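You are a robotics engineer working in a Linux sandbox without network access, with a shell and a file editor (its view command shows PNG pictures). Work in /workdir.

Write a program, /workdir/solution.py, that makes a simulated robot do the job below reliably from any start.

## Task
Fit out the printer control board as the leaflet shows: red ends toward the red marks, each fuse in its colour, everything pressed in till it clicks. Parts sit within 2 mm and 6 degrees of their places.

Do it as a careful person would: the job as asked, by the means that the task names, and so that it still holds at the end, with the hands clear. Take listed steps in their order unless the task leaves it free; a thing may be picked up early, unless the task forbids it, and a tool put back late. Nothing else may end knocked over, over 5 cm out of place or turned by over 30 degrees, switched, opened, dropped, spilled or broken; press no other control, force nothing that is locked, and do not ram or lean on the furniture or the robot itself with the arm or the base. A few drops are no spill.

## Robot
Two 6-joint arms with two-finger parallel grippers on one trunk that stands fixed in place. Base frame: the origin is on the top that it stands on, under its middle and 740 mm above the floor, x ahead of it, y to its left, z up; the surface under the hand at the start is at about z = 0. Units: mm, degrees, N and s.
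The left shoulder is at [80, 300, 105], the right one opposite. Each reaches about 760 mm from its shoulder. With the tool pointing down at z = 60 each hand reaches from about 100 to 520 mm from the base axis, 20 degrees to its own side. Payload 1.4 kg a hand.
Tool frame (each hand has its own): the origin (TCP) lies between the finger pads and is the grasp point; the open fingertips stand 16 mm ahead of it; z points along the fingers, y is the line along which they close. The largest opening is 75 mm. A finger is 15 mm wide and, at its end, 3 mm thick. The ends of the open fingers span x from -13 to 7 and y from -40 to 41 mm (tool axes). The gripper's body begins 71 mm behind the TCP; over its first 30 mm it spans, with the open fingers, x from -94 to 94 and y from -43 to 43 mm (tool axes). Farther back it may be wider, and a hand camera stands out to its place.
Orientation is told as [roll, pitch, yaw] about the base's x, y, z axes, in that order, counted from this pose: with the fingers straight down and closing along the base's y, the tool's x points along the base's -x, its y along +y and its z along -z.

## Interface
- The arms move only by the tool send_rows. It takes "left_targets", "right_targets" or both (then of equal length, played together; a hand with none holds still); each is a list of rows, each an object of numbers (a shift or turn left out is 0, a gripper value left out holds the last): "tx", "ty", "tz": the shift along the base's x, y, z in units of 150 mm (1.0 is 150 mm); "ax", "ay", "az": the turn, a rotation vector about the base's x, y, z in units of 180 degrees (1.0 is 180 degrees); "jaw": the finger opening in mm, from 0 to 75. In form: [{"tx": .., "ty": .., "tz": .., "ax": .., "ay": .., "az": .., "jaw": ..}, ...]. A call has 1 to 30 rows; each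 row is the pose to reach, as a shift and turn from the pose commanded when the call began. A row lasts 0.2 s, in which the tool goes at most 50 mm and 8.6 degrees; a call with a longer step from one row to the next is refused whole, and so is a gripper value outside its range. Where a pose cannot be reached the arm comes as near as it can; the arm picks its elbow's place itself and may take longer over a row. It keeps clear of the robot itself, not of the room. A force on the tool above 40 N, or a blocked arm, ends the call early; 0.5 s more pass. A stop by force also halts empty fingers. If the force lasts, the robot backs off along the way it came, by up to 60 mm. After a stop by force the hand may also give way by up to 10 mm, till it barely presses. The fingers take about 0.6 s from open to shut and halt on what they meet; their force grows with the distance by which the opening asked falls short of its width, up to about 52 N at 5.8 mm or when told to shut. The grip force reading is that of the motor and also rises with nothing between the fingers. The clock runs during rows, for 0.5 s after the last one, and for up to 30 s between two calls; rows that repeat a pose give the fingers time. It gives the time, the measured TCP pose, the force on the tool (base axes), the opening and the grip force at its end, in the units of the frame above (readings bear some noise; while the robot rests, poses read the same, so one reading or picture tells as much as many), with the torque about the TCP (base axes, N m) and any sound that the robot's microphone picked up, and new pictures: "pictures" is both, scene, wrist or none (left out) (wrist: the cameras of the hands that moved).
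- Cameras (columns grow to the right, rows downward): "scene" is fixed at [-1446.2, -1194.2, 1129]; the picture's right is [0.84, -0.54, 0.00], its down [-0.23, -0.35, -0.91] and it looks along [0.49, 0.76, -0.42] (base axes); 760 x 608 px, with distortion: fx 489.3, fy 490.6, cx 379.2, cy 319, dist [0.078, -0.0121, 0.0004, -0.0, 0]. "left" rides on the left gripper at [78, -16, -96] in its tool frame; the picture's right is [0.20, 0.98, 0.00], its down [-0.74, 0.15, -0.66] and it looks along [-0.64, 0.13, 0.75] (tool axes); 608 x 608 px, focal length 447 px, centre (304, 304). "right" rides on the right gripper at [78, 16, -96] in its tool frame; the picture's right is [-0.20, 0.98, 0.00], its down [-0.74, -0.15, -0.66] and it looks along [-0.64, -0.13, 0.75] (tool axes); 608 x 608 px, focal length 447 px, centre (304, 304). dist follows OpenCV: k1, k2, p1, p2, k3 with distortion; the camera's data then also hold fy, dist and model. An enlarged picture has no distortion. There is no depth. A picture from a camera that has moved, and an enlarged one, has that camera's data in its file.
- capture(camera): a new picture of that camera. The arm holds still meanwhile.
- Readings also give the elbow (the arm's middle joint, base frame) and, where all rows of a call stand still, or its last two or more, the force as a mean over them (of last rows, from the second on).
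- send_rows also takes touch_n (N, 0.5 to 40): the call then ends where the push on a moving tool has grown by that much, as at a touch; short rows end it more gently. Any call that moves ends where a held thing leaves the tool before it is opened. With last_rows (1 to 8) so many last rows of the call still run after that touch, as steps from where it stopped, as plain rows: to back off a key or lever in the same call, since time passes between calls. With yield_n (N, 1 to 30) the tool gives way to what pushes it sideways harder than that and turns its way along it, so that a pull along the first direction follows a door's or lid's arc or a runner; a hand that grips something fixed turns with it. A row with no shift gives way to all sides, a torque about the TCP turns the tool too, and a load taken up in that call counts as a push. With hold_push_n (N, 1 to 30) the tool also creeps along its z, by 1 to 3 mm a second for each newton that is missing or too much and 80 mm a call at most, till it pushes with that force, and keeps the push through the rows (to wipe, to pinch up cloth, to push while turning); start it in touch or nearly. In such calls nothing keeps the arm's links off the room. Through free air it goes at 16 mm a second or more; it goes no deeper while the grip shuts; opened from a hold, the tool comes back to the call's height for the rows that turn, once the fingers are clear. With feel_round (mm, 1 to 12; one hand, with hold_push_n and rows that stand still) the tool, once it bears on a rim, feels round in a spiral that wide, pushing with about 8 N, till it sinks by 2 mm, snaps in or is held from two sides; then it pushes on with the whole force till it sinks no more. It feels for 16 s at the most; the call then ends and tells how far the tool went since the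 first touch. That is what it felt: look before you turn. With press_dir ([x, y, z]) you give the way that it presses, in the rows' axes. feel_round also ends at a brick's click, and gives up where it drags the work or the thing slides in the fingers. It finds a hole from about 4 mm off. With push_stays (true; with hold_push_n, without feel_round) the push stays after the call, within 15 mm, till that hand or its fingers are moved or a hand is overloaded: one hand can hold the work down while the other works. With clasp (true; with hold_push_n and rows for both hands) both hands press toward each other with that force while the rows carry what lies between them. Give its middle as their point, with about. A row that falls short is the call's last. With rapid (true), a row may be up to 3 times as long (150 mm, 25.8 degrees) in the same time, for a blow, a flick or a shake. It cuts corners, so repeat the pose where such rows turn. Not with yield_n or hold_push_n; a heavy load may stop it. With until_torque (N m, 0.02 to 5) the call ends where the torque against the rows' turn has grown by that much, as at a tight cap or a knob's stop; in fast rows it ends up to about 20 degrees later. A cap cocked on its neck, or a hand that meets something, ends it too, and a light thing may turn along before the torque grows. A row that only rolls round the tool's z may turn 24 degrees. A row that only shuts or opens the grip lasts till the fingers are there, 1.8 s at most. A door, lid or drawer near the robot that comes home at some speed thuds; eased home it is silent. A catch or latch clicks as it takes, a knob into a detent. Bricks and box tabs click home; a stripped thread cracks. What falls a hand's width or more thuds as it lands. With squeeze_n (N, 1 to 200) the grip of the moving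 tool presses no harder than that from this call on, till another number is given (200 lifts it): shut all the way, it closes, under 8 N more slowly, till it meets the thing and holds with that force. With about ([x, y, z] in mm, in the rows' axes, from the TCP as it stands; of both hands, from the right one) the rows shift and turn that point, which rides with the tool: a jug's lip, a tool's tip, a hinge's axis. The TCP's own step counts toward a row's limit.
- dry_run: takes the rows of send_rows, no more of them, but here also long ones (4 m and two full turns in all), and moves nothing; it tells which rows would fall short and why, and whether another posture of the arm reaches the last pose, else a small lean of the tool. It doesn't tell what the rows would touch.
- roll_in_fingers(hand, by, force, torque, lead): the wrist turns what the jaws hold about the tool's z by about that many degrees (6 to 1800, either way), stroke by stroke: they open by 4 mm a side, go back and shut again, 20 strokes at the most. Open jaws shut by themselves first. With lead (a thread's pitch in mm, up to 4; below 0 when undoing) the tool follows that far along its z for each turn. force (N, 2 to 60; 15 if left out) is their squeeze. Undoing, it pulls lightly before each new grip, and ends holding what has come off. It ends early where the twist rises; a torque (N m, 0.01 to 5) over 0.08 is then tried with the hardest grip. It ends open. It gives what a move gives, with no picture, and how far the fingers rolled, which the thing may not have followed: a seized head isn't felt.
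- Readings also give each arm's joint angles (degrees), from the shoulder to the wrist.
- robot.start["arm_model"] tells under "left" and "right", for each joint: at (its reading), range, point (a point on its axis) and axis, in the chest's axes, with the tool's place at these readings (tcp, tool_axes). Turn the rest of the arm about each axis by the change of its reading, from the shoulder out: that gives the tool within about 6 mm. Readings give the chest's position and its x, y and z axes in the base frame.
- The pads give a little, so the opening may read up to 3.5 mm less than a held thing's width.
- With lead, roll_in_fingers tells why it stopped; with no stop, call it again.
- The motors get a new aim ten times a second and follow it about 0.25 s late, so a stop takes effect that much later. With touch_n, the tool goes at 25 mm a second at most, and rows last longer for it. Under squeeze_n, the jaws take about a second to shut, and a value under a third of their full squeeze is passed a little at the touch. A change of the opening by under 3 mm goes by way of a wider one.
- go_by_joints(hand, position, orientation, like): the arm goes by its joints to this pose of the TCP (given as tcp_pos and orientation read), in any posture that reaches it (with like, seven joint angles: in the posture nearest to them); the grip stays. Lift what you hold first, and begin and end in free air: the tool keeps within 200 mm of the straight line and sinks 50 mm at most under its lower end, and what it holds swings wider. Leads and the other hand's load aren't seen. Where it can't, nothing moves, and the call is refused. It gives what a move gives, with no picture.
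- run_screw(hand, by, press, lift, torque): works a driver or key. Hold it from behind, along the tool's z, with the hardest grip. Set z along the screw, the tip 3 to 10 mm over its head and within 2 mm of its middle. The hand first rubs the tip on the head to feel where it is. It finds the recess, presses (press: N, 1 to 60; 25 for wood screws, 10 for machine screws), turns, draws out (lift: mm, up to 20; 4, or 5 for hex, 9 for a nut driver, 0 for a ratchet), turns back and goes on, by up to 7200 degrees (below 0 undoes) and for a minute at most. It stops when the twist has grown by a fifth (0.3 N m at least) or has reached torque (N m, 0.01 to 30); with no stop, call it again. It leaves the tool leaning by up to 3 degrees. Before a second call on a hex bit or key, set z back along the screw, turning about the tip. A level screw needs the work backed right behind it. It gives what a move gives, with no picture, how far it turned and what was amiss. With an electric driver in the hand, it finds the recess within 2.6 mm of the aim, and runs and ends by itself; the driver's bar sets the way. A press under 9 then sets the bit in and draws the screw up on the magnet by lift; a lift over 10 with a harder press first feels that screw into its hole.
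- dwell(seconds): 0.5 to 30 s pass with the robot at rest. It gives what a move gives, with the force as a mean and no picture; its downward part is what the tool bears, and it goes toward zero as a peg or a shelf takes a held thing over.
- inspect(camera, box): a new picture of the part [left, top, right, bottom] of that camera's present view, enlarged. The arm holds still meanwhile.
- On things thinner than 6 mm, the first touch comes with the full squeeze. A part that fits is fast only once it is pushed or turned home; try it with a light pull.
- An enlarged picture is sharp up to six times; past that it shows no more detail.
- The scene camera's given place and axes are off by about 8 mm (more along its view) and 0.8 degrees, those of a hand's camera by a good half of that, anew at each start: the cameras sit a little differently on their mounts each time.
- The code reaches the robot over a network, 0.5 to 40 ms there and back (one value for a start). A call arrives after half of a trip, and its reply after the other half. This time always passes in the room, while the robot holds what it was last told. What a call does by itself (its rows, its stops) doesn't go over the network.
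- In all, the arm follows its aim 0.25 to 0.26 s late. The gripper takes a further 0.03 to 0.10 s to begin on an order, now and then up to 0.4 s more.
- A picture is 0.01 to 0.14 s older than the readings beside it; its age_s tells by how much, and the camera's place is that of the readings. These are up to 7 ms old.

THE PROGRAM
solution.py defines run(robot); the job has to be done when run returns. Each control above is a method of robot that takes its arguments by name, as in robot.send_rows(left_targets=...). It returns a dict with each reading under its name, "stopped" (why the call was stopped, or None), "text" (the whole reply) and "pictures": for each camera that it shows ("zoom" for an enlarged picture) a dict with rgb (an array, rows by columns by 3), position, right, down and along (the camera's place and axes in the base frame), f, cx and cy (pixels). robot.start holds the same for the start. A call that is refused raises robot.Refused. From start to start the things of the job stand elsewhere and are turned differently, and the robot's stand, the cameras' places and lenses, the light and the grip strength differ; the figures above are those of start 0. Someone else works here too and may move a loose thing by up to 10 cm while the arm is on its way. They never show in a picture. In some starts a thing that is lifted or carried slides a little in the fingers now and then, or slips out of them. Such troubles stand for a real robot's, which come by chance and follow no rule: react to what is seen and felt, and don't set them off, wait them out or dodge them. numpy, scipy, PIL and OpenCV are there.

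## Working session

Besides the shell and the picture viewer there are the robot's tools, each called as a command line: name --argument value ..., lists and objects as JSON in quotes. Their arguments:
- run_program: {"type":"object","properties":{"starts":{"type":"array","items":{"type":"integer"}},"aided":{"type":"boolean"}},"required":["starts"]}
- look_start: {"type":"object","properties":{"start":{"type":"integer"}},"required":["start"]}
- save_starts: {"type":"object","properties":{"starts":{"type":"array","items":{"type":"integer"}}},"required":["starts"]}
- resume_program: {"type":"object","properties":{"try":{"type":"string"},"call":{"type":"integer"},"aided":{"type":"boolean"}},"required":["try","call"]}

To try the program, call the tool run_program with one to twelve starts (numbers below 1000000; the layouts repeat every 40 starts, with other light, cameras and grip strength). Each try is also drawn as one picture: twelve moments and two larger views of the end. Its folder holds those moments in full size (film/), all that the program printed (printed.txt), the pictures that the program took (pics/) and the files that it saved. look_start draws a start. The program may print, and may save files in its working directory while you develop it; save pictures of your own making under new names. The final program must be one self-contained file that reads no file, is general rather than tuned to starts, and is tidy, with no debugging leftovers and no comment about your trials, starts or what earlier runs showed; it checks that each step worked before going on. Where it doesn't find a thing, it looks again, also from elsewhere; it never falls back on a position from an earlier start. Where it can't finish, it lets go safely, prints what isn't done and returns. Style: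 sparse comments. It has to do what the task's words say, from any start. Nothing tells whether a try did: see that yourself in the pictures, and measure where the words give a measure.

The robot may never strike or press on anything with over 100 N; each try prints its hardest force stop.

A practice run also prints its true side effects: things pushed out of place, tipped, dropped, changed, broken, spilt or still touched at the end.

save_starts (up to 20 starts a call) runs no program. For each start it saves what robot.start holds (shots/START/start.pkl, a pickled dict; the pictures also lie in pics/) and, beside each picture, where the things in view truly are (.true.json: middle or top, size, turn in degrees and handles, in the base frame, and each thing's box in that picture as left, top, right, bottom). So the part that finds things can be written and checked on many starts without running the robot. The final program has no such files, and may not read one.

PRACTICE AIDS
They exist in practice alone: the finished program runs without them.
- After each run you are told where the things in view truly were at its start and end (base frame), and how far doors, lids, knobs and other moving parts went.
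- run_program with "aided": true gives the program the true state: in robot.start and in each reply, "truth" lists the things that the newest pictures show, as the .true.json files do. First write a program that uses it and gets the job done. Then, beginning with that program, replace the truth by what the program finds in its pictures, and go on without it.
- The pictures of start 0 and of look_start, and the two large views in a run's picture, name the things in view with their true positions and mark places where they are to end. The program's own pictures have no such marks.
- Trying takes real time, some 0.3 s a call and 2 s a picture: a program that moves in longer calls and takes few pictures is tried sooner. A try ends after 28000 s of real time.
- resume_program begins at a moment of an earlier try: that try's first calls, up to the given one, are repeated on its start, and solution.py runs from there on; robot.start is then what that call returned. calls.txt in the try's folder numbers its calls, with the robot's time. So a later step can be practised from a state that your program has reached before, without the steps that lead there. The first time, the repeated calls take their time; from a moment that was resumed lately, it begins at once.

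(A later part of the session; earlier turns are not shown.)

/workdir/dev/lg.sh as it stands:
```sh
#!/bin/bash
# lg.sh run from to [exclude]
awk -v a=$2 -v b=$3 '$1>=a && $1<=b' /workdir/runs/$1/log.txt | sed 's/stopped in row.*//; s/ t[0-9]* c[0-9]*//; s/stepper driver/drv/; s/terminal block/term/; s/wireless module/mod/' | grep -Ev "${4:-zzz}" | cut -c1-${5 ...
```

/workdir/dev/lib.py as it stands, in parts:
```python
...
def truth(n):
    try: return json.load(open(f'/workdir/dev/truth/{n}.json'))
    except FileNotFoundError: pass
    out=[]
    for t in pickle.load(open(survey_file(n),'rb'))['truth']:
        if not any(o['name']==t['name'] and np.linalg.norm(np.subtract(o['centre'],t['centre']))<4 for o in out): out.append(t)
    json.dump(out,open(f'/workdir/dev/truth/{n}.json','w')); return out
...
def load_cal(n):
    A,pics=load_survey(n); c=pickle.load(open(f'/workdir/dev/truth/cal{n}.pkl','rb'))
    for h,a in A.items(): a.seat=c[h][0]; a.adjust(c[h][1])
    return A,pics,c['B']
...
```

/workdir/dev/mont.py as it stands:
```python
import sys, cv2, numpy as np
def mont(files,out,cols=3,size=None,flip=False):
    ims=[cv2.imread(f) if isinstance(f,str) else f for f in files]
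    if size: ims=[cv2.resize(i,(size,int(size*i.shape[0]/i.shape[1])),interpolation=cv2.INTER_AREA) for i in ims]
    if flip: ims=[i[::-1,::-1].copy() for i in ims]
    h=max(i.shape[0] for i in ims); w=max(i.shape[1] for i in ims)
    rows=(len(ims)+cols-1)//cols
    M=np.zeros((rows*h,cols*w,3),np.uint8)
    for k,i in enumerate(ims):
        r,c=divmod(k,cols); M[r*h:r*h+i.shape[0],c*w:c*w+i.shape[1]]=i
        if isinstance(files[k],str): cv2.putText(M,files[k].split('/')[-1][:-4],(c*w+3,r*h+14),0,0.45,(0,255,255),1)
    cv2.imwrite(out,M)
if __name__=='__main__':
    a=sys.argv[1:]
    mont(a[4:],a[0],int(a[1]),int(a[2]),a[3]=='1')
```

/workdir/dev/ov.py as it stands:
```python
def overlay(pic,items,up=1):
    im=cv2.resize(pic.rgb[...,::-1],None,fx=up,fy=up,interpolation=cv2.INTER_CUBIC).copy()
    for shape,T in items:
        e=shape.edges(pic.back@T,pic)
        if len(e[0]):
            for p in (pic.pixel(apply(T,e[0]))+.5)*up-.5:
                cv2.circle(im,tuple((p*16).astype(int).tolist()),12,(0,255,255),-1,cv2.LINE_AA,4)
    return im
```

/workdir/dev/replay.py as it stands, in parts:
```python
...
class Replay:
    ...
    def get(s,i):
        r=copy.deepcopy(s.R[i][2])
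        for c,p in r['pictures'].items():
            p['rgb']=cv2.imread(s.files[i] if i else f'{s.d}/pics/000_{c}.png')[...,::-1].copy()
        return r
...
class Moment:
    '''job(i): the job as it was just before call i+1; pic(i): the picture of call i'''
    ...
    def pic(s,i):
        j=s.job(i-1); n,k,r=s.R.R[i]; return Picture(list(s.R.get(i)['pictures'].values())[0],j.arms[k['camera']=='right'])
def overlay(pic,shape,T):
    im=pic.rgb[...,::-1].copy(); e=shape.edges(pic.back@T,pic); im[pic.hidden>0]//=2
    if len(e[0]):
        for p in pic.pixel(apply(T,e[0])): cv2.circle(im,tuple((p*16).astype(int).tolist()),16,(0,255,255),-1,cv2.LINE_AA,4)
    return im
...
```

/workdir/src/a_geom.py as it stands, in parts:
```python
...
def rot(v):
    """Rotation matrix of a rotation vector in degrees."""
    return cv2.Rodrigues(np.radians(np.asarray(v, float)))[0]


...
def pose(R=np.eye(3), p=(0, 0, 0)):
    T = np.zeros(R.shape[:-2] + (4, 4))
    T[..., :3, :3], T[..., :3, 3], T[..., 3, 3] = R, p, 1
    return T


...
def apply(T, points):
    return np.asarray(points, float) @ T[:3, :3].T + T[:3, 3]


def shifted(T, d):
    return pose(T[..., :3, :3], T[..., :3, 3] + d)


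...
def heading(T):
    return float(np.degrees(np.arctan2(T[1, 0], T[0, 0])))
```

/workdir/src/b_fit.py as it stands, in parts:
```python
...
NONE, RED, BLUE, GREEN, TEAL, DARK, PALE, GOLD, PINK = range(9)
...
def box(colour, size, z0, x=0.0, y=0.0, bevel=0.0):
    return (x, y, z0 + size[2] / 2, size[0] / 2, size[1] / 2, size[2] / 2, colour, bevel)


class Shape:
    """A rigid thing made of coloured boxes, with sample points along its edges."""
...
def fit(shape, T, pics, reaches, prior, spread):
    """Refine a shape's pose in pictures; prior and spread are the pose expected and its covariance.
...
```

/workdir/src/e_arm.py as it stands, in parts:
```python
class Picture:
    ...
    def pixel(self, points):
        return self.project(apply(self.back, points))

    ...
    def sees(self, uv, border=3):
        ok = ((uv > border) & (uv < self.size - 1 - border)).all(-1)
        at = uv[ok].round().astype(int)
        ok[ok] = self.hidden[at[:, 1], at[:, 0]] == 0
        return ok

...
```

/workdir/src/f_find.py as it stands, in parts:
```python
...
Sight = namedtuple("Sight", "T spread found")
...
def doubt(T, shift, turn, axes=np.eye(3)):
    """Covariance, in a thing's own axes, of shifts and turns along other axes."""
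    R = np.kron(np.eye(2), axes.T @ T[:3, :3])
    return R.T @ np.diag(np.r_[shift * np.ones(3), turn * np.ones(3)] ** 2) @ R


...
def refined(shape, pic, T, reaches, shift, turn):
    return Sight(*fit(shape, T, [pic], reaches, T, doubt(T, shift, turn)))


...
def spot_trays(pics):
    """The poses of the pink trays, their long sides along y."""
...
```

View /tmp/m.png

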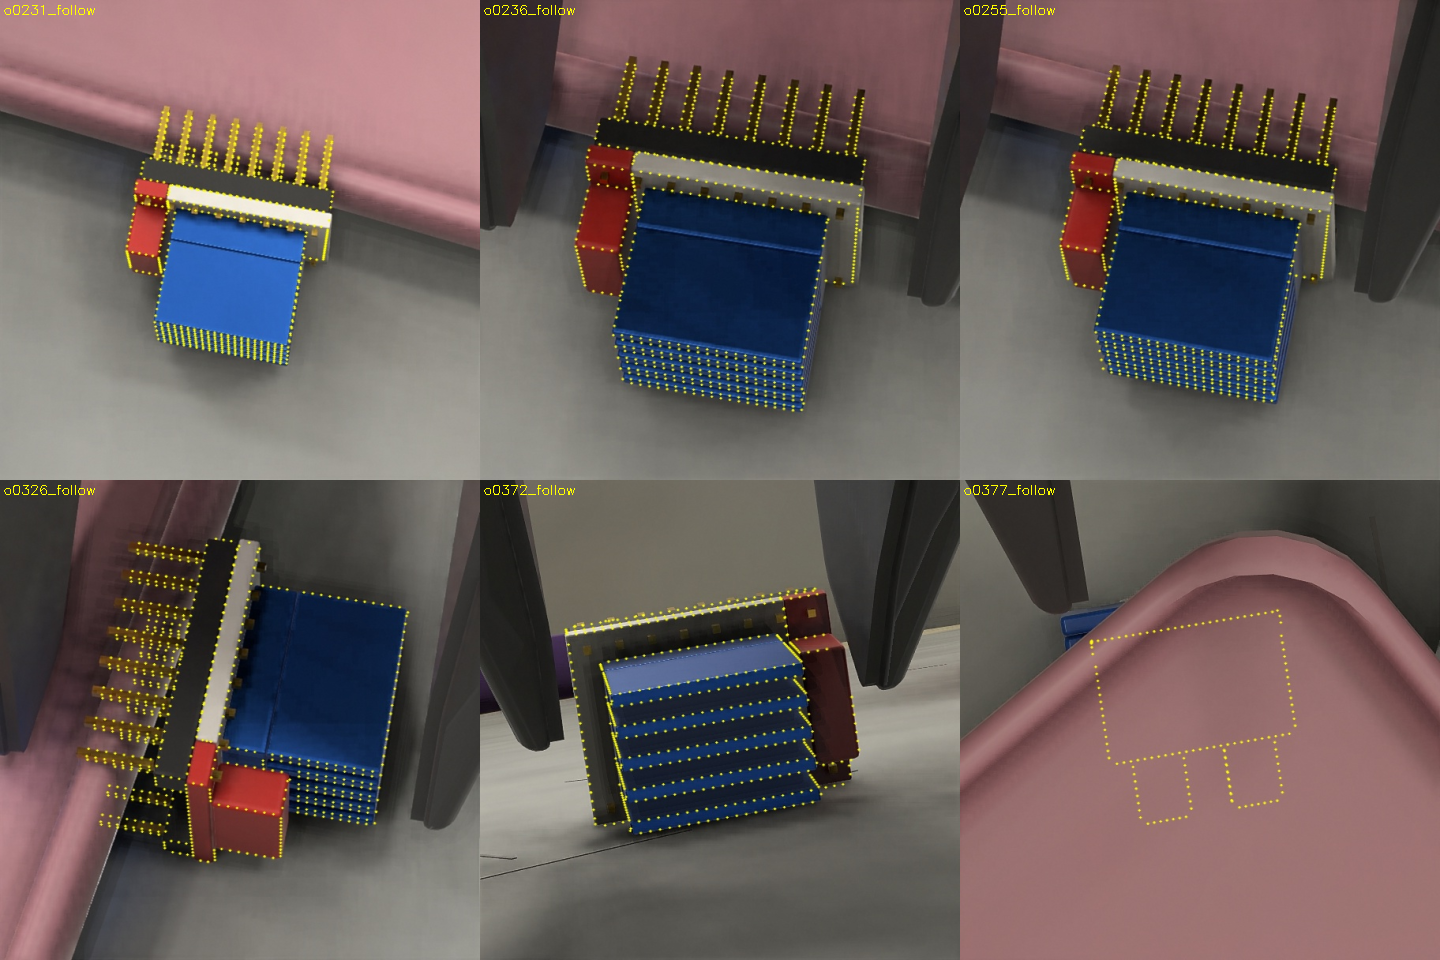

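```bash
cd /workdir/dev && cat replay.py | head -70; cat > t_tray.py <<'E'
from replay import *
import json
for r in sys.argv[1:]:
    M=Moment(r); n=int(r.split('start')[1]); k=sorted(M.S); 
    tr=json.load(open(f'truth/{n%40}.json'))
    tr=tr if isinstance(tr,list) else tr['things']
    print(r,[ (t['name'],t.get('middle') or t.get('top'),t.get('turn')) for t in tr if 'tray' in t['name']])
    seen=None
    for i in k:
        T=M.S[i]['trays']
        s=[(P[:2,3].round().tolist(),round(heading(P),1)) for P in T]
        if s!=seen and s: print('  ',i,s); seen=s
E
OMP_NUM_THREADS=1 python3 t_tray.py 031_start9 031_start36 031_start4 031_start6 029_start13 029_start15 029_start34 030_start1
```

```text
from lib import *
class Diverged(BaseException): pass
class Replay:
    replay=True
    def __init__(s,d,stop=10**9):
        s.d=d; s.R=[]; s.stop=stop
        with open(d+'/replies.pkl','rb') as f:
            try:
                while True: s.R.append(pickle.load(f))
            except EOFError: pass
        F=sorted(glob.glob(d+'/pics/*.png'),key=lambda f:int(f.split('/')[-1].split('_')[0]))[3:]
        s.files=dict(zip([i for i,(n,k,r) in enumerate(s.R) if i and r['pictures']],F))
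        s.i=0; s.start=s.get(0)
    def get(s,i):
        r=copy.deepcopy(s.R[i][2])
        for c,p in r['pictures'].items():
            p['rgb']=cv2.imread(s.files[i] if i else f'{s.d}/pics/000_{c}.png')[...,::-1].copy()
        return r
    def __getattr__(s,name):
        def call(**k):
            s.i+=1
            if s.i>=len(s.R) or s.i>s.stop or s.R[s.i][0]!=name: raise Diverged(s.i)
            return s.get(s.i)
        return call
class Moment:
    '''job(i): the job as it was just before call i+1; pic(i): the picture of call i'''
    def __init__(s,name):
        s.d=glob.glob('/workdir/runs/'+name)[0]; s.R=Replay(s.d); s.S={}
        with open(s.d+'/states.pkl','rb') as f:
            try:
                while True: i,st=pickle.load(f); s.S[i]=st
            except (EOFError,pickle.UnpicklingError): pass
        s.j=Job(s.R)
    def job(s,i):
        restore(s.j,s.S[i])
        for a in s.j.arms:
            k=i
            while a.name+'_tcp_pos' not in s.R.R[k][2]: k-=1
            a.read(s.R.R[k][2])
        return s.j
    def pic(s,i):
        j=s.job(i-1); n,k,r=s.R.R[i]; return Picture(list(s.R.get(i)['pictures'].values())[0],j.arms[k['camera']=='right'])
def overlay(pic,shape,T):
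    im=pic.rgb[...,::-1].copy(); e=shape.edges(pic.back@T,pic); im[pic.hidden>0]//=2
    if len(e[0]):
        for p in pic.pixel(apply(T,e[0])): cv2.circle(im,tuple((p*16).astype(int).tolist()),16,(0,255,255),-1,cv2.LINE_AA,4)
    return im
if __name__=='__main__':
    d=glob.glob('/workdir/runs/'+sys.argv[1]+'*')[0]; o='/tmp/rp'+sys.argv[1]; os.makedirs(o,exist_ok=True); os.chdir(o)
    try: run(Replay(d,int(sys.argv[2]) if sys.argv[2:] else 10**9))
    except Diverged as e: print('diverged',e)
031_start9 [('driver tray', None, None), ('fuse tray', None, None), ('cloth tray', None, None)]
   46 [([366.0, 277.0], 1.0), ([367.0, -350.0], 0.8)]
   76 [([356.0, 274.0], 1.4), ([364.0, -353.0], 1.0)]
   433 [([467.0, 158.0], 39.5), ([365.0, -352.0], 1.7)]
   502 [([467.0, 159.0], 39.7), ([365.0, -352.0], 1.7)]
031_start36 [('driver tray', None, None), ('fuse tray', None, None), ('cloth tray', None, None)]
   46 [([342.0, 345.0], 0.0), ([337.0, -238.0], 3.4)]
   73 [([362.0, 345.0], -2.5), ([314.0, -247.0], 2.5)]
031_start4 [('fuse tray', None, None), ('driver tray', None, None)]
   46 [([354.0, 455.0], 0.7), ([316.0, -180.0], 0.0)]
   74 [([346.0, 460.0], 0.0), ([310.0, -170.0], -1.6)]
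031_start6 [('driver tray', None, None), ('fuse tray', None, None)]
   46 [([346.0, 447.0], -1.4), ([350.0, -129.0], 1.3)]
   75 [([354.0, 455.0], 0.0), ([351.0, -141.0], -1.0)]
029_start13 [('driver tray', None, None), ('fuse tray', None, None), ('cloth tray', None, None)]
   46 [([367.0, 292.0], -3.5), ([349.0, -290.0], 0.0)]
   72 [([342.0, 296.0], -2.7), ([343.0, -285.0], 0.0)]
029_start15 [('driver tray', None, None), ('fuse tray', None, None)]
   46 [([362.0, 464.0], -2.7), ([349.0, -133.0], -0.8)]
   73 [([323.0, 460.0], 0.0), ([339.0, -131.0], 1.2)]Traceback (most recent call last):
  File "/workdir/dev/t_tray.py", line 4, in <module>
    M=Moment(r); n=int(r.split('start')[1]); k=sorted(M.S);
  File "/workdir/dev/replay.py", line 29, in __init__
    with open(s.d+'/states.pkl','rb') as f:
         ~~~~^^^^^^^^^^^^^^^^^^^^^^^^
FileNotFoundError: [Errno 2] No such file or directory: '/workdir/runs/029_start34/states.pkl'
```

```bash
cd /workdir/dev && python3 -c "
import json
for n in (9,36,4,6,13,15):
    tr=json.load(open(f'truth/{n}.json'))
    print(n, [t for t in tr if 'tray' in t['name'] and 'cloth' not in t['name']])
" | cut -c1-600; cd ..; python3 dev/mont.py /tmp/m.png 1 1500 0 runs/031_start9/film.png
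```

```text
9 [{'name': 'driver tray', 'centre': [362.0, 270.0, 7.0], 'size': [290.0, 220.0, 13.0], 'yaw': -90.0, 'tilt': 0, 'foot_top_z': [0.0, 13.0]}, {'name': 'fuse tray', 'centre': [366.0, -350.0, 7.0], 'size': [290.0, 220.0, 13.0], 'yaw': -88.0, 'tilt': 0, 'foot_top_z': [0.0, 13.0]}]
36 [{'name': 'driver tray', 'centre': [348.0, 355.0, 7.0], 'size': [290.0, 220.0, 13.0], 'yaw': -90.0, 'tilt': 0, 'foot_top_z': [0.0, 13.0]}, {'name': 'fuse tray', 'centre': [326.0, -232.0, 7.0], 'size': [290.0, 220.0, 13.0], 'yaw': -85.0, 'tilt': 0, 'foot_top_z': [0.0, 13.0]}]
4 [{'name': 'fuse tray', 'centre': [314.0, -171.0, 7.0], 'size': [290.0, 220.0, 13.0], 'yaw': -91.0, 'tilt': 0, 'foot_top_z': [0.0, 13.0]}, {'name': 'driver tray', 'centre': [348.0, 455.0, 7.0], 'size': [290.0, 220.0, 13.0], 'yaw': -90.0, 'tilt': 0, 'foot_top_z': [0.0, 13.0]}]
6 [{'name': 'driver tray', 'centre': [348.0, 455.0, 7.0], 'size': [290.0, 220.0, 13.0], 'yaw': -90.0, 'tilt': 0, 'foot_top_z': [0.0, 13.0]}, {'name': 'fuse tray', 'centre': [348.0, -135.0, 7.0], 'size': [290.0, 220.0, 13.0], 'yaw': -90.0, 'tilt': 0, 'foot_top_z': [0.0, 13.0]}]
13 [{'name': 'driver tray', 'centre': [356.0, 286.0, 7.0], 'size': [290.0, 220.0, 13.0], 'yaw': -95.0, 'tilt': 0, 'foot_top_z': [0.0, 13.0]}, {'name': 'fuse tray', 'centre': [348.0, -285.0, 7.0], 'size': [290.0, 220.0, 13.0], 'yaw': -90.0, 'tilt': 0, 'foot_top_z': [0.0, 13.0]}]
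15 [{'name': 'driver tray', 'centre': [347.0, 449.0, 7.0], 'size': [290.0, 220.0, 13.0], 'yaw': -93.0, 'tilt': 0, 'foot_top_z': [0.0, 13.0]}, {'name': 'fuse tray', 'centre': [348.0, -135.0, 7.0], 'size': [290.0, 220.0, 13.0], 'yaw': -90.0, 'tilt': 0, 'foot_top_z': [0.0, 13.0]}]
```

View /tmp/m.png

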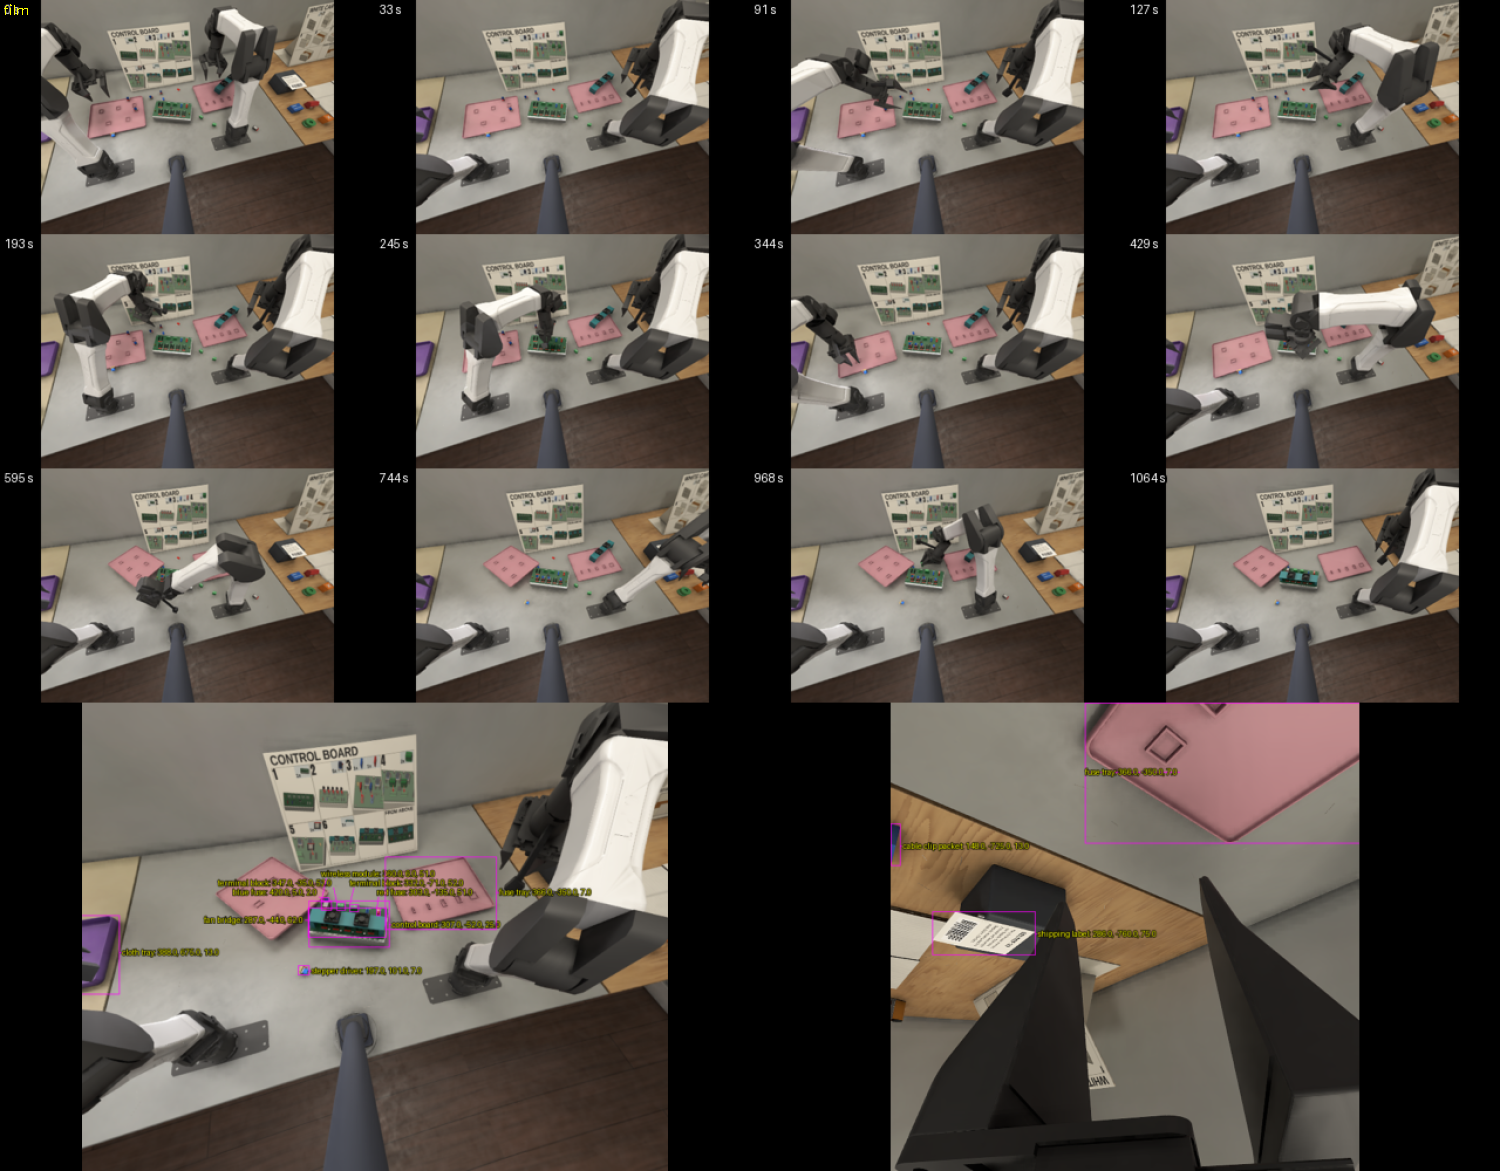

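```bash
cd /workdir && d=runs/031_start9; awk '{print $1,$2}' $d/log.txt | awk '$1>=270 && $1<=380' | uniq | awk 'NR%4==0' | tr '\n' ';'; ls $d | grep -E '^o0(2[2-9]|3[0-6])' | tr '\n' ' '; python3 dev/mont.py /tmp/m.png 4 400 1 $d/o0217_follow.jpg $d/o0219_follow.jpg $d/o0278_follow.jpg $d/o0321_follow.jpg $d/o0332_hold.jpg $d/o0335_hold.jpg $d/o0344_hold.jpg $d/o0343_board.jpg 2>&1 | tail -1
```

```text
280 t429;292 t460;301 t486;312 t504;323 t521;335 t536;344 t553;354 t572;365 t597;375 t612;o0231_follow.jpg o0233_follow.jpg o0236_follow.jpg o0240_board.jpg o0242_follow.jpg o0244_follow.jpg o0247_follow.jpg o0251_board.jpg o0253_follow.jpg o0255_follow.jpg o0261_board.jpg o0263_follow.jpg o0265_follow.jpg o0271_follow.jpg o0275_board.jpg o0278_follow.jpg o0280_board.jpg o0283_follow.jpg o0285_board.jpg o0299_follow.jpg o0301_follow.jpg o0308_board.jpg o0310_follow.jpg o0312_follow.jpg o0315_follow.jpg o0319_board.jpg o0321_follow.jpg o0323_follow.jpg o0326_follow.jpg o0332_hold.jpg o0335_hold.jpg o0341_board.jpg o0343_board.jpg o0344_hold.jpg o0348_hold.jpg o0349_follow.jpg o0351_follow.jpg o0358_hold.jpg o0360_hold.jpg o0367_follow.jpg o0369_follow.jpg 
```

```bash
cd /workdir && d=runs/031_start9; python3 dev/mont.py /tmp/m.png 4 400 1 $d/o0217_follow.jpg $d/o0219_follow.jpg $d/o0319_board.jpg $d/o0321_follow.jpg $d/o0332_hold.jpg $d/o0335_hold.jpg $d/o0341_board.jpg $d/o0344_hold.jpg 2>&1 | tail -1
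```

```text
(no output)
```

View /tmp/m.png

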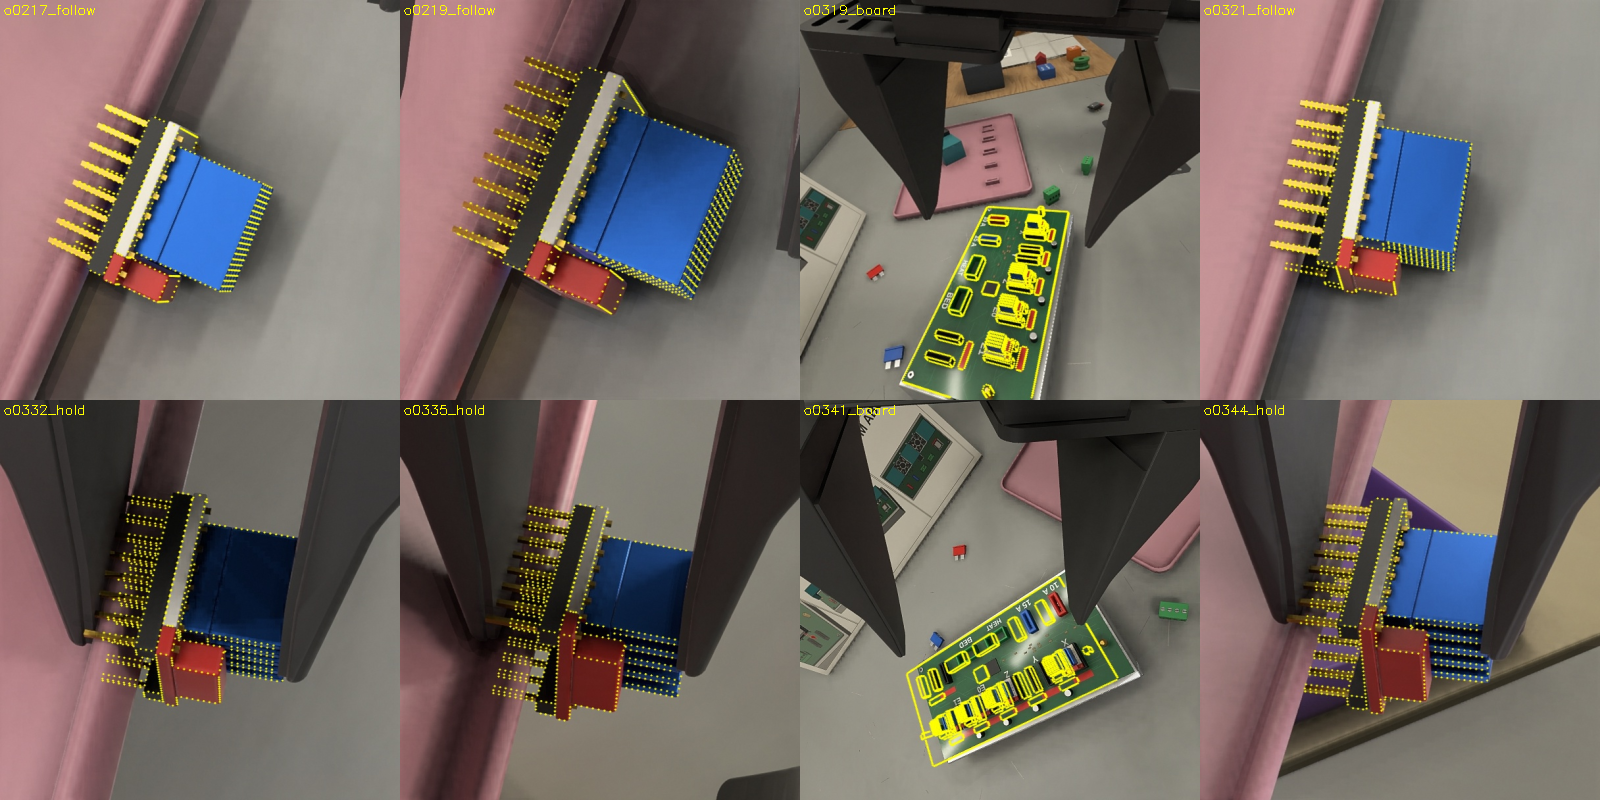

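```bash
cd /workdir && sed -n 1,119p src/f_find.py; sed -n 1,30p src/d_kin.py; cat dev/lib.py
```

```text
# ---------------------------------------------------------------- finding things in pictures

Sight = namedtuple("Sight", "T spread found")
BOARD = Shape(board_boxes(), 1.5)
FACES = [-Z, X, -X, Y, -Y, Z]
SLANTS = [unit(np.array(d, float)) for d in itertools.product((-1, 0, 1), repeat=3) if np.abs(d).sum() > 1]


def doubt(T, shift, turn, axes=np.eye(3)):
    """Covariance, in a thing's own axes, of shifts and turns along other axes."""
    R = np.kron(np.eye(2), axes.T @ T[:3, :3])
    return R.T @ np.diag(np.r_[shift * np.ones(3), turn * np.ones(3)] ** 2) @ R


def white_balance(pics):
    """The gains that make the commonest colour, the mat's, grey."""
    rgb = np.vstack([pic.rgb[:400:6, ::6].reshape(-1, 3) for pic in pics]).astype(np.float32)
    logs = np.log(rgb[(rgb.min(1) > 70) & (rgb.max(1) < 245)])
    logs -= logs.mean(1, keepdims=True)
    cast = np.zeros(3, np.float32)
    for width in (0.25, 0.15, 0.1, 0.06):
        cast = np.median(logs[np.linalg.norm(logs - cast, axis=1) < width], 0)
    return np.exp(-cast)


def blobs(pic, mask, height):
    """The connected patches of a mask: pixels, area in square mm, and place at a height."""
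    count, labels, stats, middles = cv2.connectedComponentsWithStats(mask.astype(np.uint8))
    for k in range(1, count):
        if stats[k, cv2.CC_STAT_AREA] >= 12:
            point = pic.point(middles[k], height)
            depth = apply(pic.back, point)[2]
            if depth < 750:
                yield labels == k, stats[k, cv2.CC_STAT_AREA] * (depth / pic.f) ** 2, point


def coloured(pic, *colours):
    return (pic.maps[list(colours)].max(0) > 128) & (pic.hidden == 0)


def refined(shape, pic, T, reaches, shift, turn):
    return Sight(*fit(shape, T, [pic], reaches, T, doubt(T, shift, turn)))


def best_fits(shape, pic, patch, poses, count, reaches, shift, turn):
    """Score poses by colour, refine the best few that differ, and give them with their merits."""
    chosen, results = [], []
    for _, _, T in sorted(map(patch.slide, poses), key=lambda t: -t[0]):
        if len(chosen) < count and all(gap(T, other)[1] > 35 for other in chosen):
            chosen.append(T)
            sight = refined(shape, pic, T, reaches, shift, turn)
            score, share, _ = patch.slide(sight.T)
            results.append((max(score, 0) * sight.found, share, sight))
    return results


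def spot_board(pics, slack=1.0, shape=BOARD):
    """The board in the picture that shows it best, or None."""
    def placings(point):
        return [pose(rot(yaw * Z), point * [1, 1, 0]) for yaw in range(0, 360, 8)]

    best = None
    for pic in pics:
        for _, area, point in blobs(pic, coloured(pic, GREEN), PCB):
            if area > 3000:
                for reach in (70, 35):
                    T = max(map(Patch(pic, shape, point, reach).slide, placings(point)), key=lambda t: t[0])[2]
                    point = pic.point(pic.pixel(apply(T, PCB * Z)), PCB)
                how = (9, 6, 4, 3, 2, 1.5, 1.2), (30, 30, 3 * slack), (slack, slack, 10)
                merit, share, sight = max(best_fits(shape, pic, Patch(pic, shape, point, 20), placings(point), 2, *how),
                                          key=lambda result: (result[0], result[2].found))
                if sight.found < 0.85:  # the sockets repeat, so the fit may be off by one
                    others = [refined(shape, pic, sight.T @ pose(p=33 * s * X), *how) for s in SIDES]
                    sight = max([sight] + others, key=lambda s: s.found)
                if sight.found > (0.66 if share > 0.3 else 0.8) and (best is None or merit > best[0]):
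                    best = merit, sight.T
        pic.trim()


def level(T, z=0.0):
    return pose(rot(heading(T) * Z), [T[0, 3], T[1, 3], z])


def calibrate(arms, views, board):
    """Set the joint offsets and camera turns with which all views show one level board.

    A view is a picture, the board's pose in its camera, and that pose's covariance. Gives the
    board's pose and how far (mm) each view is left from it."""
    size = np.tile([1.2, 0.8, 0.8, 2.0, 1.5, 2.2, 0.35, 0.35, 0.35], 2)
    floor = np.diag(np.square([0.5, 0.5, 0.5, 0.12, 0.12, 0.12]))
    weights = [np.linalg.cholesky(np.linalg.inv(spread + floor)).T for _, _, spread in views]

    def misses(x):
        for arm, errors in zip(arms, x[:18].reshape(2, 9)):
            arm.adjust(errors.copy())
        T = pose(rot(x[20] * Z), [x[18], x[19], 0])
        return T, [offset(T, pic.T @ seen, BOARD.centre) for pic, seen, _ in views]

    def misfit(x):
        return np.concatenate([x[:18] / size] + [w @ m for w, m in zip(weights, misses(x)[1])])

    x = np.r_[arms[0].errors, arms[1].errors, board[:2, 3], heading(board)]
    x = least_squares(misfit, least_squares(misfit, x, loss="soft_l1").x, loss="cauchy", f_scale=3).x
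    T, left = misses(x)
    return T, np.linalg.norm(np.array(left)[:, :3], axis=1)


def spot_leaflet(pics):
    """The pose of the middle of the leaflet's foot, from the lowest row of its green figures."""
    figures = [(153, 72, 32), (51, 72, 18), (-50, 86, 14), (-155, 74, 18)]
    marks = [(u + 32 * i, v + half * j, 1) for u, v, half in figures for i in (-1, 0, 1) for j in (-1, 0, 1)]
    marks += [(u + 32 * i, v + (half + 22) * j, -1) for u, v, half in figures for i in (-1, 0, 1) for j in (-1, 1)]
    marks += [(u, v, -1) for u in (212, 101, 0, -103, -212) for v in (55, 90)]
    u, v, sign = np.array(marks, float).T
    points = np.c_[v * np.cos(LEAN), u, v * np.sin(LEAN)]
    inks = []


# ---------------------------------------------------------------- arm and gripper

LOW = np.array([-148.0, -88, 2, -88, 2, -118])
HIGH = np.array([173.0, 118, 175, 88, 178, 118])
PLAY = np.array([0.06, 0.15, 0.06, 0.2, 0.27, 0.3])  # how far each joint trails its command
AHEAD = np.array([[0.0, 0, 1], [0, 1, 0], [-1, 0, 0]])
UPPER, FORE, WRIST, HAND = 264.0, np.array([245.05, 0, 60.05]), 74.0, np.array([166.3, 0, -44.0])
# Cross-sections of a finger in tool axes: z, least and greatest x, inner and outer face.
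FINGER = np.array([[16, -5, 4.4, 0, 1.2], [14.5, -7.6, 6.1, 0, 2.5], [-10.4, -29.4, 5.2, 0.55, 7.6],
                   [-25, -38.9, 5.6, 1.8, 13.3], [-45, -43.5, 4.9, 3, 22.3], [-54, -63, 5, 3.5, 25],
                   [-62, -95, 5, 3.5, 26]])


def spin(axis, degrees):
    a = np.radians(degrees)
    R = np.zeros(np.shape(a) + (3, 3))
    i, j = (axis + 1) % 3, (axis + 2) % 3
    R[..., axis, axis] = 1
    R[..., i, i] = R[..., j, j] = np.cos(a)
    R[..., j, i], R[..., i, j] = np.sin(a), -np.sin(a)
    return R


def links(side, q):
    """Tool poses and the places of shoulder, elbow and both wrist joints, for rows of joint angles."""
    q = np.moveaxis(np.asarray(q, float), -1, 0)
    base = spin(2, -side * q[0])
    shoulder = np.array([60.0, 300.0 * side, 105.1]) + base @ (20 * X)
import glob,pickle,json,sys,time,copy,types
exec(''.join(open(f).read() for f in sorted(glob.glob('/workdir/src/[a-z]_*.py'))))
exec(open('/workdir/dev/dbg.py').read())
from mont import mont
np.set_printoptions(precision=2,suppress=True,linewidth=180)
exec(open('/workdir/dev/ov.py').read())
class Fake:
    def __init__(s,start): s.start=start
def start_of(n): return pickle.load(open(f'/workdir/shots/{n}/start.pkl','rb'))
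def tfrom(t):
    R=rot([0,0,t['yaw']]); return pose(R,[t['centre'][0],t['centre'][1],0])
KIND={'stepper driver':'driver','red fuse':'red fuse','blue fuse':'blue fuse','terminal block':'terminal','wireless module':'module','fan bridge':'bridge'}
def survey_file(n): return sorted(glob.glob(f'/workdir/runs/02[2-6]_start{n}/survey.pkl'))[-1]
def truth(n):
    try: return json.load(open(f'/workdir/dev/truth/{n}.json'))
    except FileNotFoundError: pass
    out=[]
    for t in pickle.load(open(survey_file(n),'rb'))['truth']:
        if not any(o['name']==t['name'] and np.linalg.norm(np.subtract(o['centre'],t['centre']))<4 for o in out): out.append(t)
    json.dump(out,open(f'/workdir/dev/truth/{n}.json','w')); return out
def load_survey(n):
    d=pickle.load(open(survey_file(n),'rb')); s=d['start']
    A={h:Arm(Fake(s),h) for h in('left','right')}; pics=[]
    for h,q,o,p in d['pics']:
        a=A[h]; a.angles,a.opening=q,o; p['rgb']=cv2.imdecode(p['rgb'],1); pics.append(Picture(p,a))
    for a in A.values(): a.balance=white_balance([p for p in pics if p.arm is a])
    return A,pics
def load_cal(n):
    A,pics=load_survey(n); c=pickle.load(open(f'/workdir/dev/truth/cal{n}.pkl','rb'))
    for h,a in A.items(): a.seat=c[h][0]; a.adjust(c[h][1])
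    return A,pics,c['B']
def tr(n,name): return [t for t in truth(n) if t['name']==name]
```

```bash
cd /workdir/dev && cat > t_tray2.py <<'E'
from replay import *
TRAY = Shape([box(PINK, (220, 290, 3), 10)], 3)
M=Moment('031_start9'); ims=[]
rng=np.random.default_rng(0)
for i in sorted(M.R.files):
    if not 50<i<240 or M.R.R[i][0]!='capture': continue
    p=M.pic(i); w=M.j.world
    for T in w.trays:
        if not p.sees(p.pixel(apply(T,np.array([[0,0,10.]]))))[0]: continue
        res=[]
        for k in range(6):
            S=shifted(T,np.r_[rng.normal(0,12,2),0])@pose(rot(rng.normal(0,2)*Z))
            s=refined(TRAY,p,S,(30,20,12,6,3,2),(15,15,0.1),(0.05,0.05,3)); res.append(np.r_[s.T[:2,3],heading(s.T),s.found])
        res=np.array(res); print(i,res.mean(0),res.std(0))
        if len(ims)<6: ims.append(overlay(p,TRAY,s.T))
mont(ims,'/tmp/m.png',3,500,True)
E
OMP_NUM_THREADS=1 python3 t_tray2.py
```

```text
76 [347.98 275.15   2.7    0.74] [15.07  0.57  0.22  0.15]
78 [ 365.3  -352.69    2.3     0.48] [0.15 0.03 0.07 0.04]
```

View /tmp/m.png

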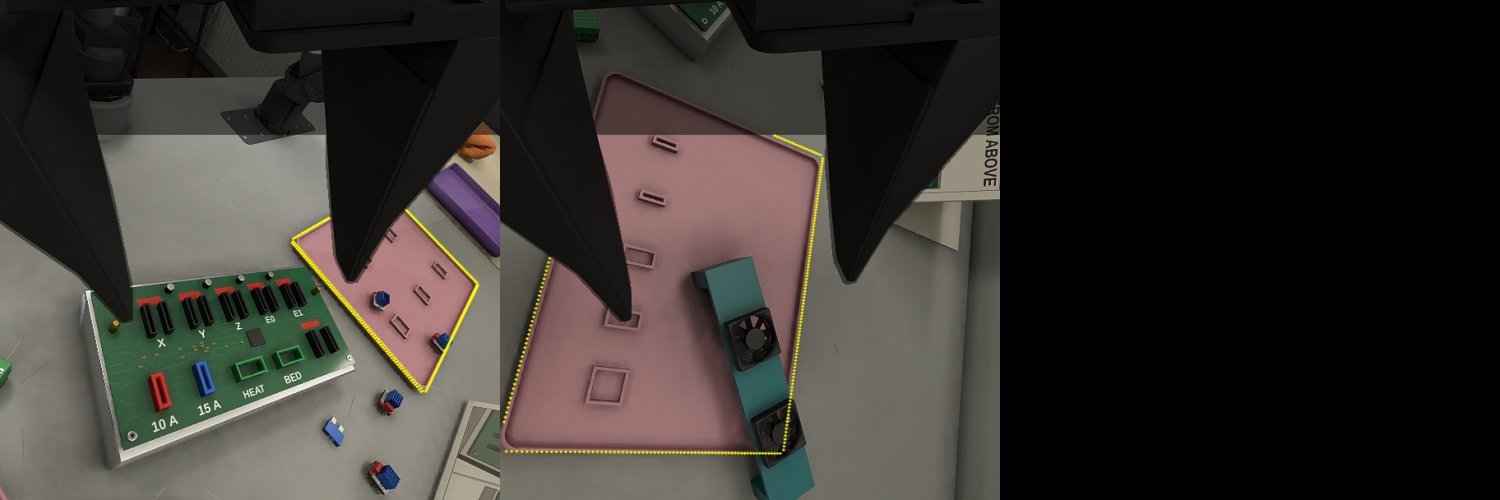

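```bash
cd /workdir/dev && cat > t_tray3.py <<'E'
from lib import *
TRAY = Shape([box(PINK, (220, 290, 3), 10)], 5)
def tray_in(pics, T):
    spread = doubt(T, (15, 15, 0.1), (0.05, 0.05, 3))
    sights = [Sight(*fit(TRAY, T @ pose(p=(x, y, 0)), pics, reaches, T, spread)) for x in (-14, 14) for y in (-14, 14)]
    return max(sights, key=lambda s: s.found)
reaches=(30,20,12,8,6)
for n in map(int,sys.argv[1:]):
    A,pics,B=load_cal(n); t0=time.time()
    out=[]
    for T in spot_trays(pics):
        t=min([t for t in truth(n) if t['name'] in('driver tray','fuse tray')],key=lambda t:np.linalg.norm(np.subtract(t['centre'][:2],T[:2,3])))
        s=tray_in(pics,T)
        e=lambda T:np.r_[T[:2,3]-t['centre'][:2],(heading(T)-t['yaw']+45)%90-45].round().astype(int).tolist()
        out.append((e(T),e(s.T),round(s.found,2)))
    print(n,out,round(time.time()-t0,1),flush=True)
E
(OMP_NUM_THREADS=1 python3 t_tray3.py $(seq 0 2 39) > /tmp/a.txt &  OMP_NUM_THREADS=1 python3 t_tray3.py $(seq 1 2 39) > /tmp/b.txt; wait); cat /tmp/a.txt /tmp/b.txt | sed 's/np.float64//g' | sort -n
```

```text
0 [([5, -3, 0], [6, -4, 0], (0.89)), ([-6, -8, -1], [-4, -8, -2], (0.63))] 2.2
1 [([12, -12, 0], [8, -14, 0], (0.52)), ([1, -8, -1], [3, -8, -2], (0.43))] 2.2
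2 [([12, 2, 0], [12, -1, 1], (0.59)), ([10, -1, -1], [10, -1, -1], (0.77))] 1.8
3 [([-14, 11, 1], [-14, 9, 1], (0.68)), ([2, 4, 2], [2, 3, 2], (0.72))] 2.0
4 [([7, 7, 0], [4, 7, 0], (0.49)), ([0, 0, 0], [4, 2, 0], (0.55))] 1.6
5 [([15, 1, -1], [14, -2, -1], (0.76)), ([6, -5, -1], [8, -5, -1], (0.77))] 2.0
6 [([12, 5, 0], [11, 5, -1], (0.56)), ([4, 5, 0], [6, 7, -1], (0.44))] 1.7
7 [([5, -7, -2], [8, -6, -3], (0.4)), ([2, -7, 0], [0, -11, 1], (0.51))] 1.9
8 [([-12, 3, 2], [-10, 3, 2], (0.76)), ([-5, -2, 0], [-5, -2, 0], (0.82))] 1.9
9 [([-5, 4, 0], [-5, 4, 3], (0.58)), ([0, -1, -1], [1, 0, 0], (0.75))] 2.0
10 [([-6, 5, 1], [-7, 5, 1], (0.76)), ([-1, 6, 1], [2, 5, 1], (0.59))] 1.9
11 [([-1, 1, 0], [2, 1, 0], (0.48)), ([1, 0, -1], [0, -1, -1], (0.58))] 2.0
12 [([-5, 4, 0], [-8, 4, 0], (0.64)), ([-4, -2, 0], [-3, -1, -1], (0.71))] 1.6
13 [([-12, 6, 1], [-11, 6, 2], (0.59)), ([-5, 2, 0], [-5, 1, 0], (0.75))] 2.0
14 [([5, 2, 1], [6, 2, 1], (0.86)), ([7, -3, 0], [8, -2, -1], (0.75))] 1.6
15 [([-19, 3, 0], [-19, 4, 0], (0.91)), ([-8, 1, 1], [0, 2, 0], (0.65))] 1.9
16 [([9, -6, -1], [9, -5, -1], (0.76)), ([-2, -7, -1], [2, -5, -1], (0.79))] 2.0
17 [([1, -7, -1], [3, -7, -1], (0.65)), ([-5, -7, -1], [-4, -7, 0], (0.87))] 1.7
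18 [([9, -15, -3], [10, -15, -2], (0.8)), ([-19, -18, -3], [-19, -17, -3], (0.8))] 2.0
19 [([3, 1, 0], [3, 2, 1], (0.79)), ([-1, -3, -1], [-2, -3, -1], (0.78))] 1.7
20 [([6, -1, -1], [5, 0, -1], (0.69)), ([-1, -8, -1], [0, -6, -1], (0.7))] 1.8
21 [([-17, 8, 1], [-17, 7, 1], (0.71)), ([-6, 2, 1], [-6, 3, 1], (0.86))] 1.6
22 [([-2, 0, 0], [-1, 1, 0], (0.88)), ([0, 4, 0], [2, 4, 1], (0.47))] 1.7
23 [([-5, -3, 0], [-5, -4, 0], (0.75)), ([-9, -7, 0], [-4, -6, 0], (0.7))] 2.1
24 [([7, -1, -1], [6, -1, -1], (0.92)), ([-7, -10, -1], [-6, -9, -2], (0.53))] 1.6
25 [([-1, -3, 1], [-1, -2, 2], (0.54)), ([-6, -5, -1], [-6, -5, -2], (0.81))] 2.0
26 [([12, -6, -2], [12, -5, -1], (0.76)), ([-2, -11, -2], [1, -11, -2], (0.68))] 1.8
27 [([1, 2, 0], [1, 0, 0], (0.9)), ([-2, -2, 0], [-2, -1, 0], (0.8))] 2.1
28 [([4, 3, -1], [0, 3, 0], (0.59)), ([0, 0, 0], [1, -1, 0], (0.69))] 2.0
29 [([1, 4, -1], [0, 4, 0], (0.84)), ([-3, -2, -1], [-2, -1, -1], (0.81))] 2.1
30 [([3, 1, -1], [3, 1, 0], (0.84)), ([-3, -6, -1], [-3, -3, -1], (0.62))] 2.1
31 [([9, 4, -1], [9, 7, 0], (0.63)), ([8, 0, 0], [14, -3, 1], (0.52))] 2.2
32 [([10, 1, 0], [7, 2, 0], (0.66)), ([5, -2, 0], [6, -2, -2], (0.43))] 2.0
33 [([17, -2, -1], [17, -1, -1], (0.58)), ([-3, -11, -2], [1, -10, -1], (0.61))] 1.7
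34 [([9, -1, 0], [10, -1, 0], (0.6)), ([-1, -5, -1], [1, -2, -1], (0.68))] 1.9
35 [([4, -2, 0], [4, -1, 1], (0.82)), ([3, -3, 0], [4, -1, 0], (0.79))] 1.7
36 [([11, 9, -1], [8, 0, 0], (0.45)), ([-10, -10, -2], [-10, -8, -2], (0.66))] 1.7
37 [([-6, 7, 1], [-6, 7, 1], (0.62)), ([3, 2, 1], [6, 2, 0], (0.66))] 1.7
38 [([-6, 4, 1], [-6, 3, 1], (0.71)), ([3, 1, 0], [4, 1, 1], (0.77))] 1.7
39 [([10, 4, 0], [7, 3, 1], (0.68)), ([6, -11, 1], [20, -3, 3], (0.33))] 1.6
```

```bash
cd /workdir && grep -hE 'identified' runs/031_start*/log.txt runs/030*/log.txt runs/029*/log.txt | sed 's/ t[0-9]* c[0-9]*//' | grep -E 'terminal' | cut -c1-100; dev/lg.sh 031_start36 73 125 | grep -B4 -E 'identified \[ *47' | cut -c1-120
```

```text
97 identified [214.1 47.6 11.6] (terminal block [-0. 0. 1.] 60.85 0.97)
105 identified [ 477.2 -152.8 11.8] (terminal block [ 0. -0. -1.] -20.95 0.91)
95 identified [365. 32.4 11.7] (terminal block [-0. 0. 1.] 76.43 0.91)
104 identified [ 297.8 -206.7 17.6] (terminal block [0. 0. 1.] -167.51 0.92)
90 identified [266.8 -14.9 17.7] (terminal block [-0. -0.1 1. ] -0.05 0.82)
92 identified [ 117.8 -129.7 11.7] (terminal block [-0. 0. 1.] 58.97 0.88)
97 identified [ 234.4 -188.2 11.7] (terminal block [-0. -0. 1.] 29.46 0.92)
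99 identified [ 166.2 -247.7 16.3] (terminal block [ 0. -0. 1.] -119.81 0.93)
449 identified [ 229. -187.9 11.7] (terminal block [ 0. -0. 1.] -150.25 0.98)
451 identified [ 161.4 -246.2 11.8] (terminal block [-0. 0. 1.] 60.42 0.94)
518 identified [ 228.7 -187.8 11.7] (terminal block [-0. 0. 1.] 29.67 0.97)
520 identified [ 161.3 -246. 11.8] (terminal block [-0. 0. 1.] 60.49 0.96)
94 identified [274.7 -86.2 11.6] (terminal block [ 0. -0. 1.] 157.30 0.96)
98 identified [ 268.4 -248.5 17.7] (terminal block [ 0. -0. 1.] -32.09 0.97)
89 identified [393.2 -74.7 11.7] (terminal block [-0. 0. 1.] 147.68 0.87)
104 identified [ 252. -288.2 17.6] (terminal block [0. 0. 1.] 101.53 0.91)
94 identified [208.8 -45.2 6.7] (terminal block [-0. -1. 0.] 138.36 0.96)
96 identified [ 341.2 -141. 17.7] (terminal block [0. 0. 1.] -179.24 0.77)
605 identified [201.7 59.3 6.6] (terminal block [-0. -1. 0.] 150.08 0.90)
636 identified [201.5 59.5 6.6] (terminal block [-0. -1. 0.] 150.09 0.93)
667 identified [201.7 59. 6.6] (terminal block [-0. -1. 0.] 150.08 0.94)
698 identified [201.7 59.3 6.6] (terminal block [-0. -1. 0.] 150.10 0.90)
729 identified [201.4 59.1 6.6] (terminal block [-0. -1. 0.] 150.04 0.92)
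95 identified [387.1 63.9 11.6] (terminal block [ 0. -0. 1.] 55.79 0.96)
99 identified [161. -13.5 11.7] (terminal block [0. 0. 1.] -135.62 0.96)
95 identified [365.1 32. 11.7] (terminal block [-0. 0. 1.] 76.55 0.92)
104 identified [ 297.5 -207.3 17.8] (terminal block [0. 0. 1.] -167.65 0.93)
97 identified [ 233.7 -188.9 11.6] (terminal block [-0. -0. 1.] 29.34 0.93)
99 identified [ 167.2 -248. 16.3] (terminal block [-0. -0. 1.] 60.16 0.94)
90 identified [486.1 137.6 12. ] None
90 identified [438.5 124.5 12. ] None
90 identified [422.9 95.6 12. ] None
93 identified [490.6 83.8 12. ] None
95 identified [471.2 46.8 12. ] None
--
101 identified [438.8 -12.8 12. ] None
101 identified [375.1 -28.8 12. ] None
103 identified [421.4 -43.8 12. ] None
105 recognise [ 477.1 -153.7 12. ] (term 0.91)
105 identified [ 477.2 -152.8 11.8] (term [ 0. -0. -1.] -20.95 0.91)grep: runs/030*/log.txt: No such file or directory
```

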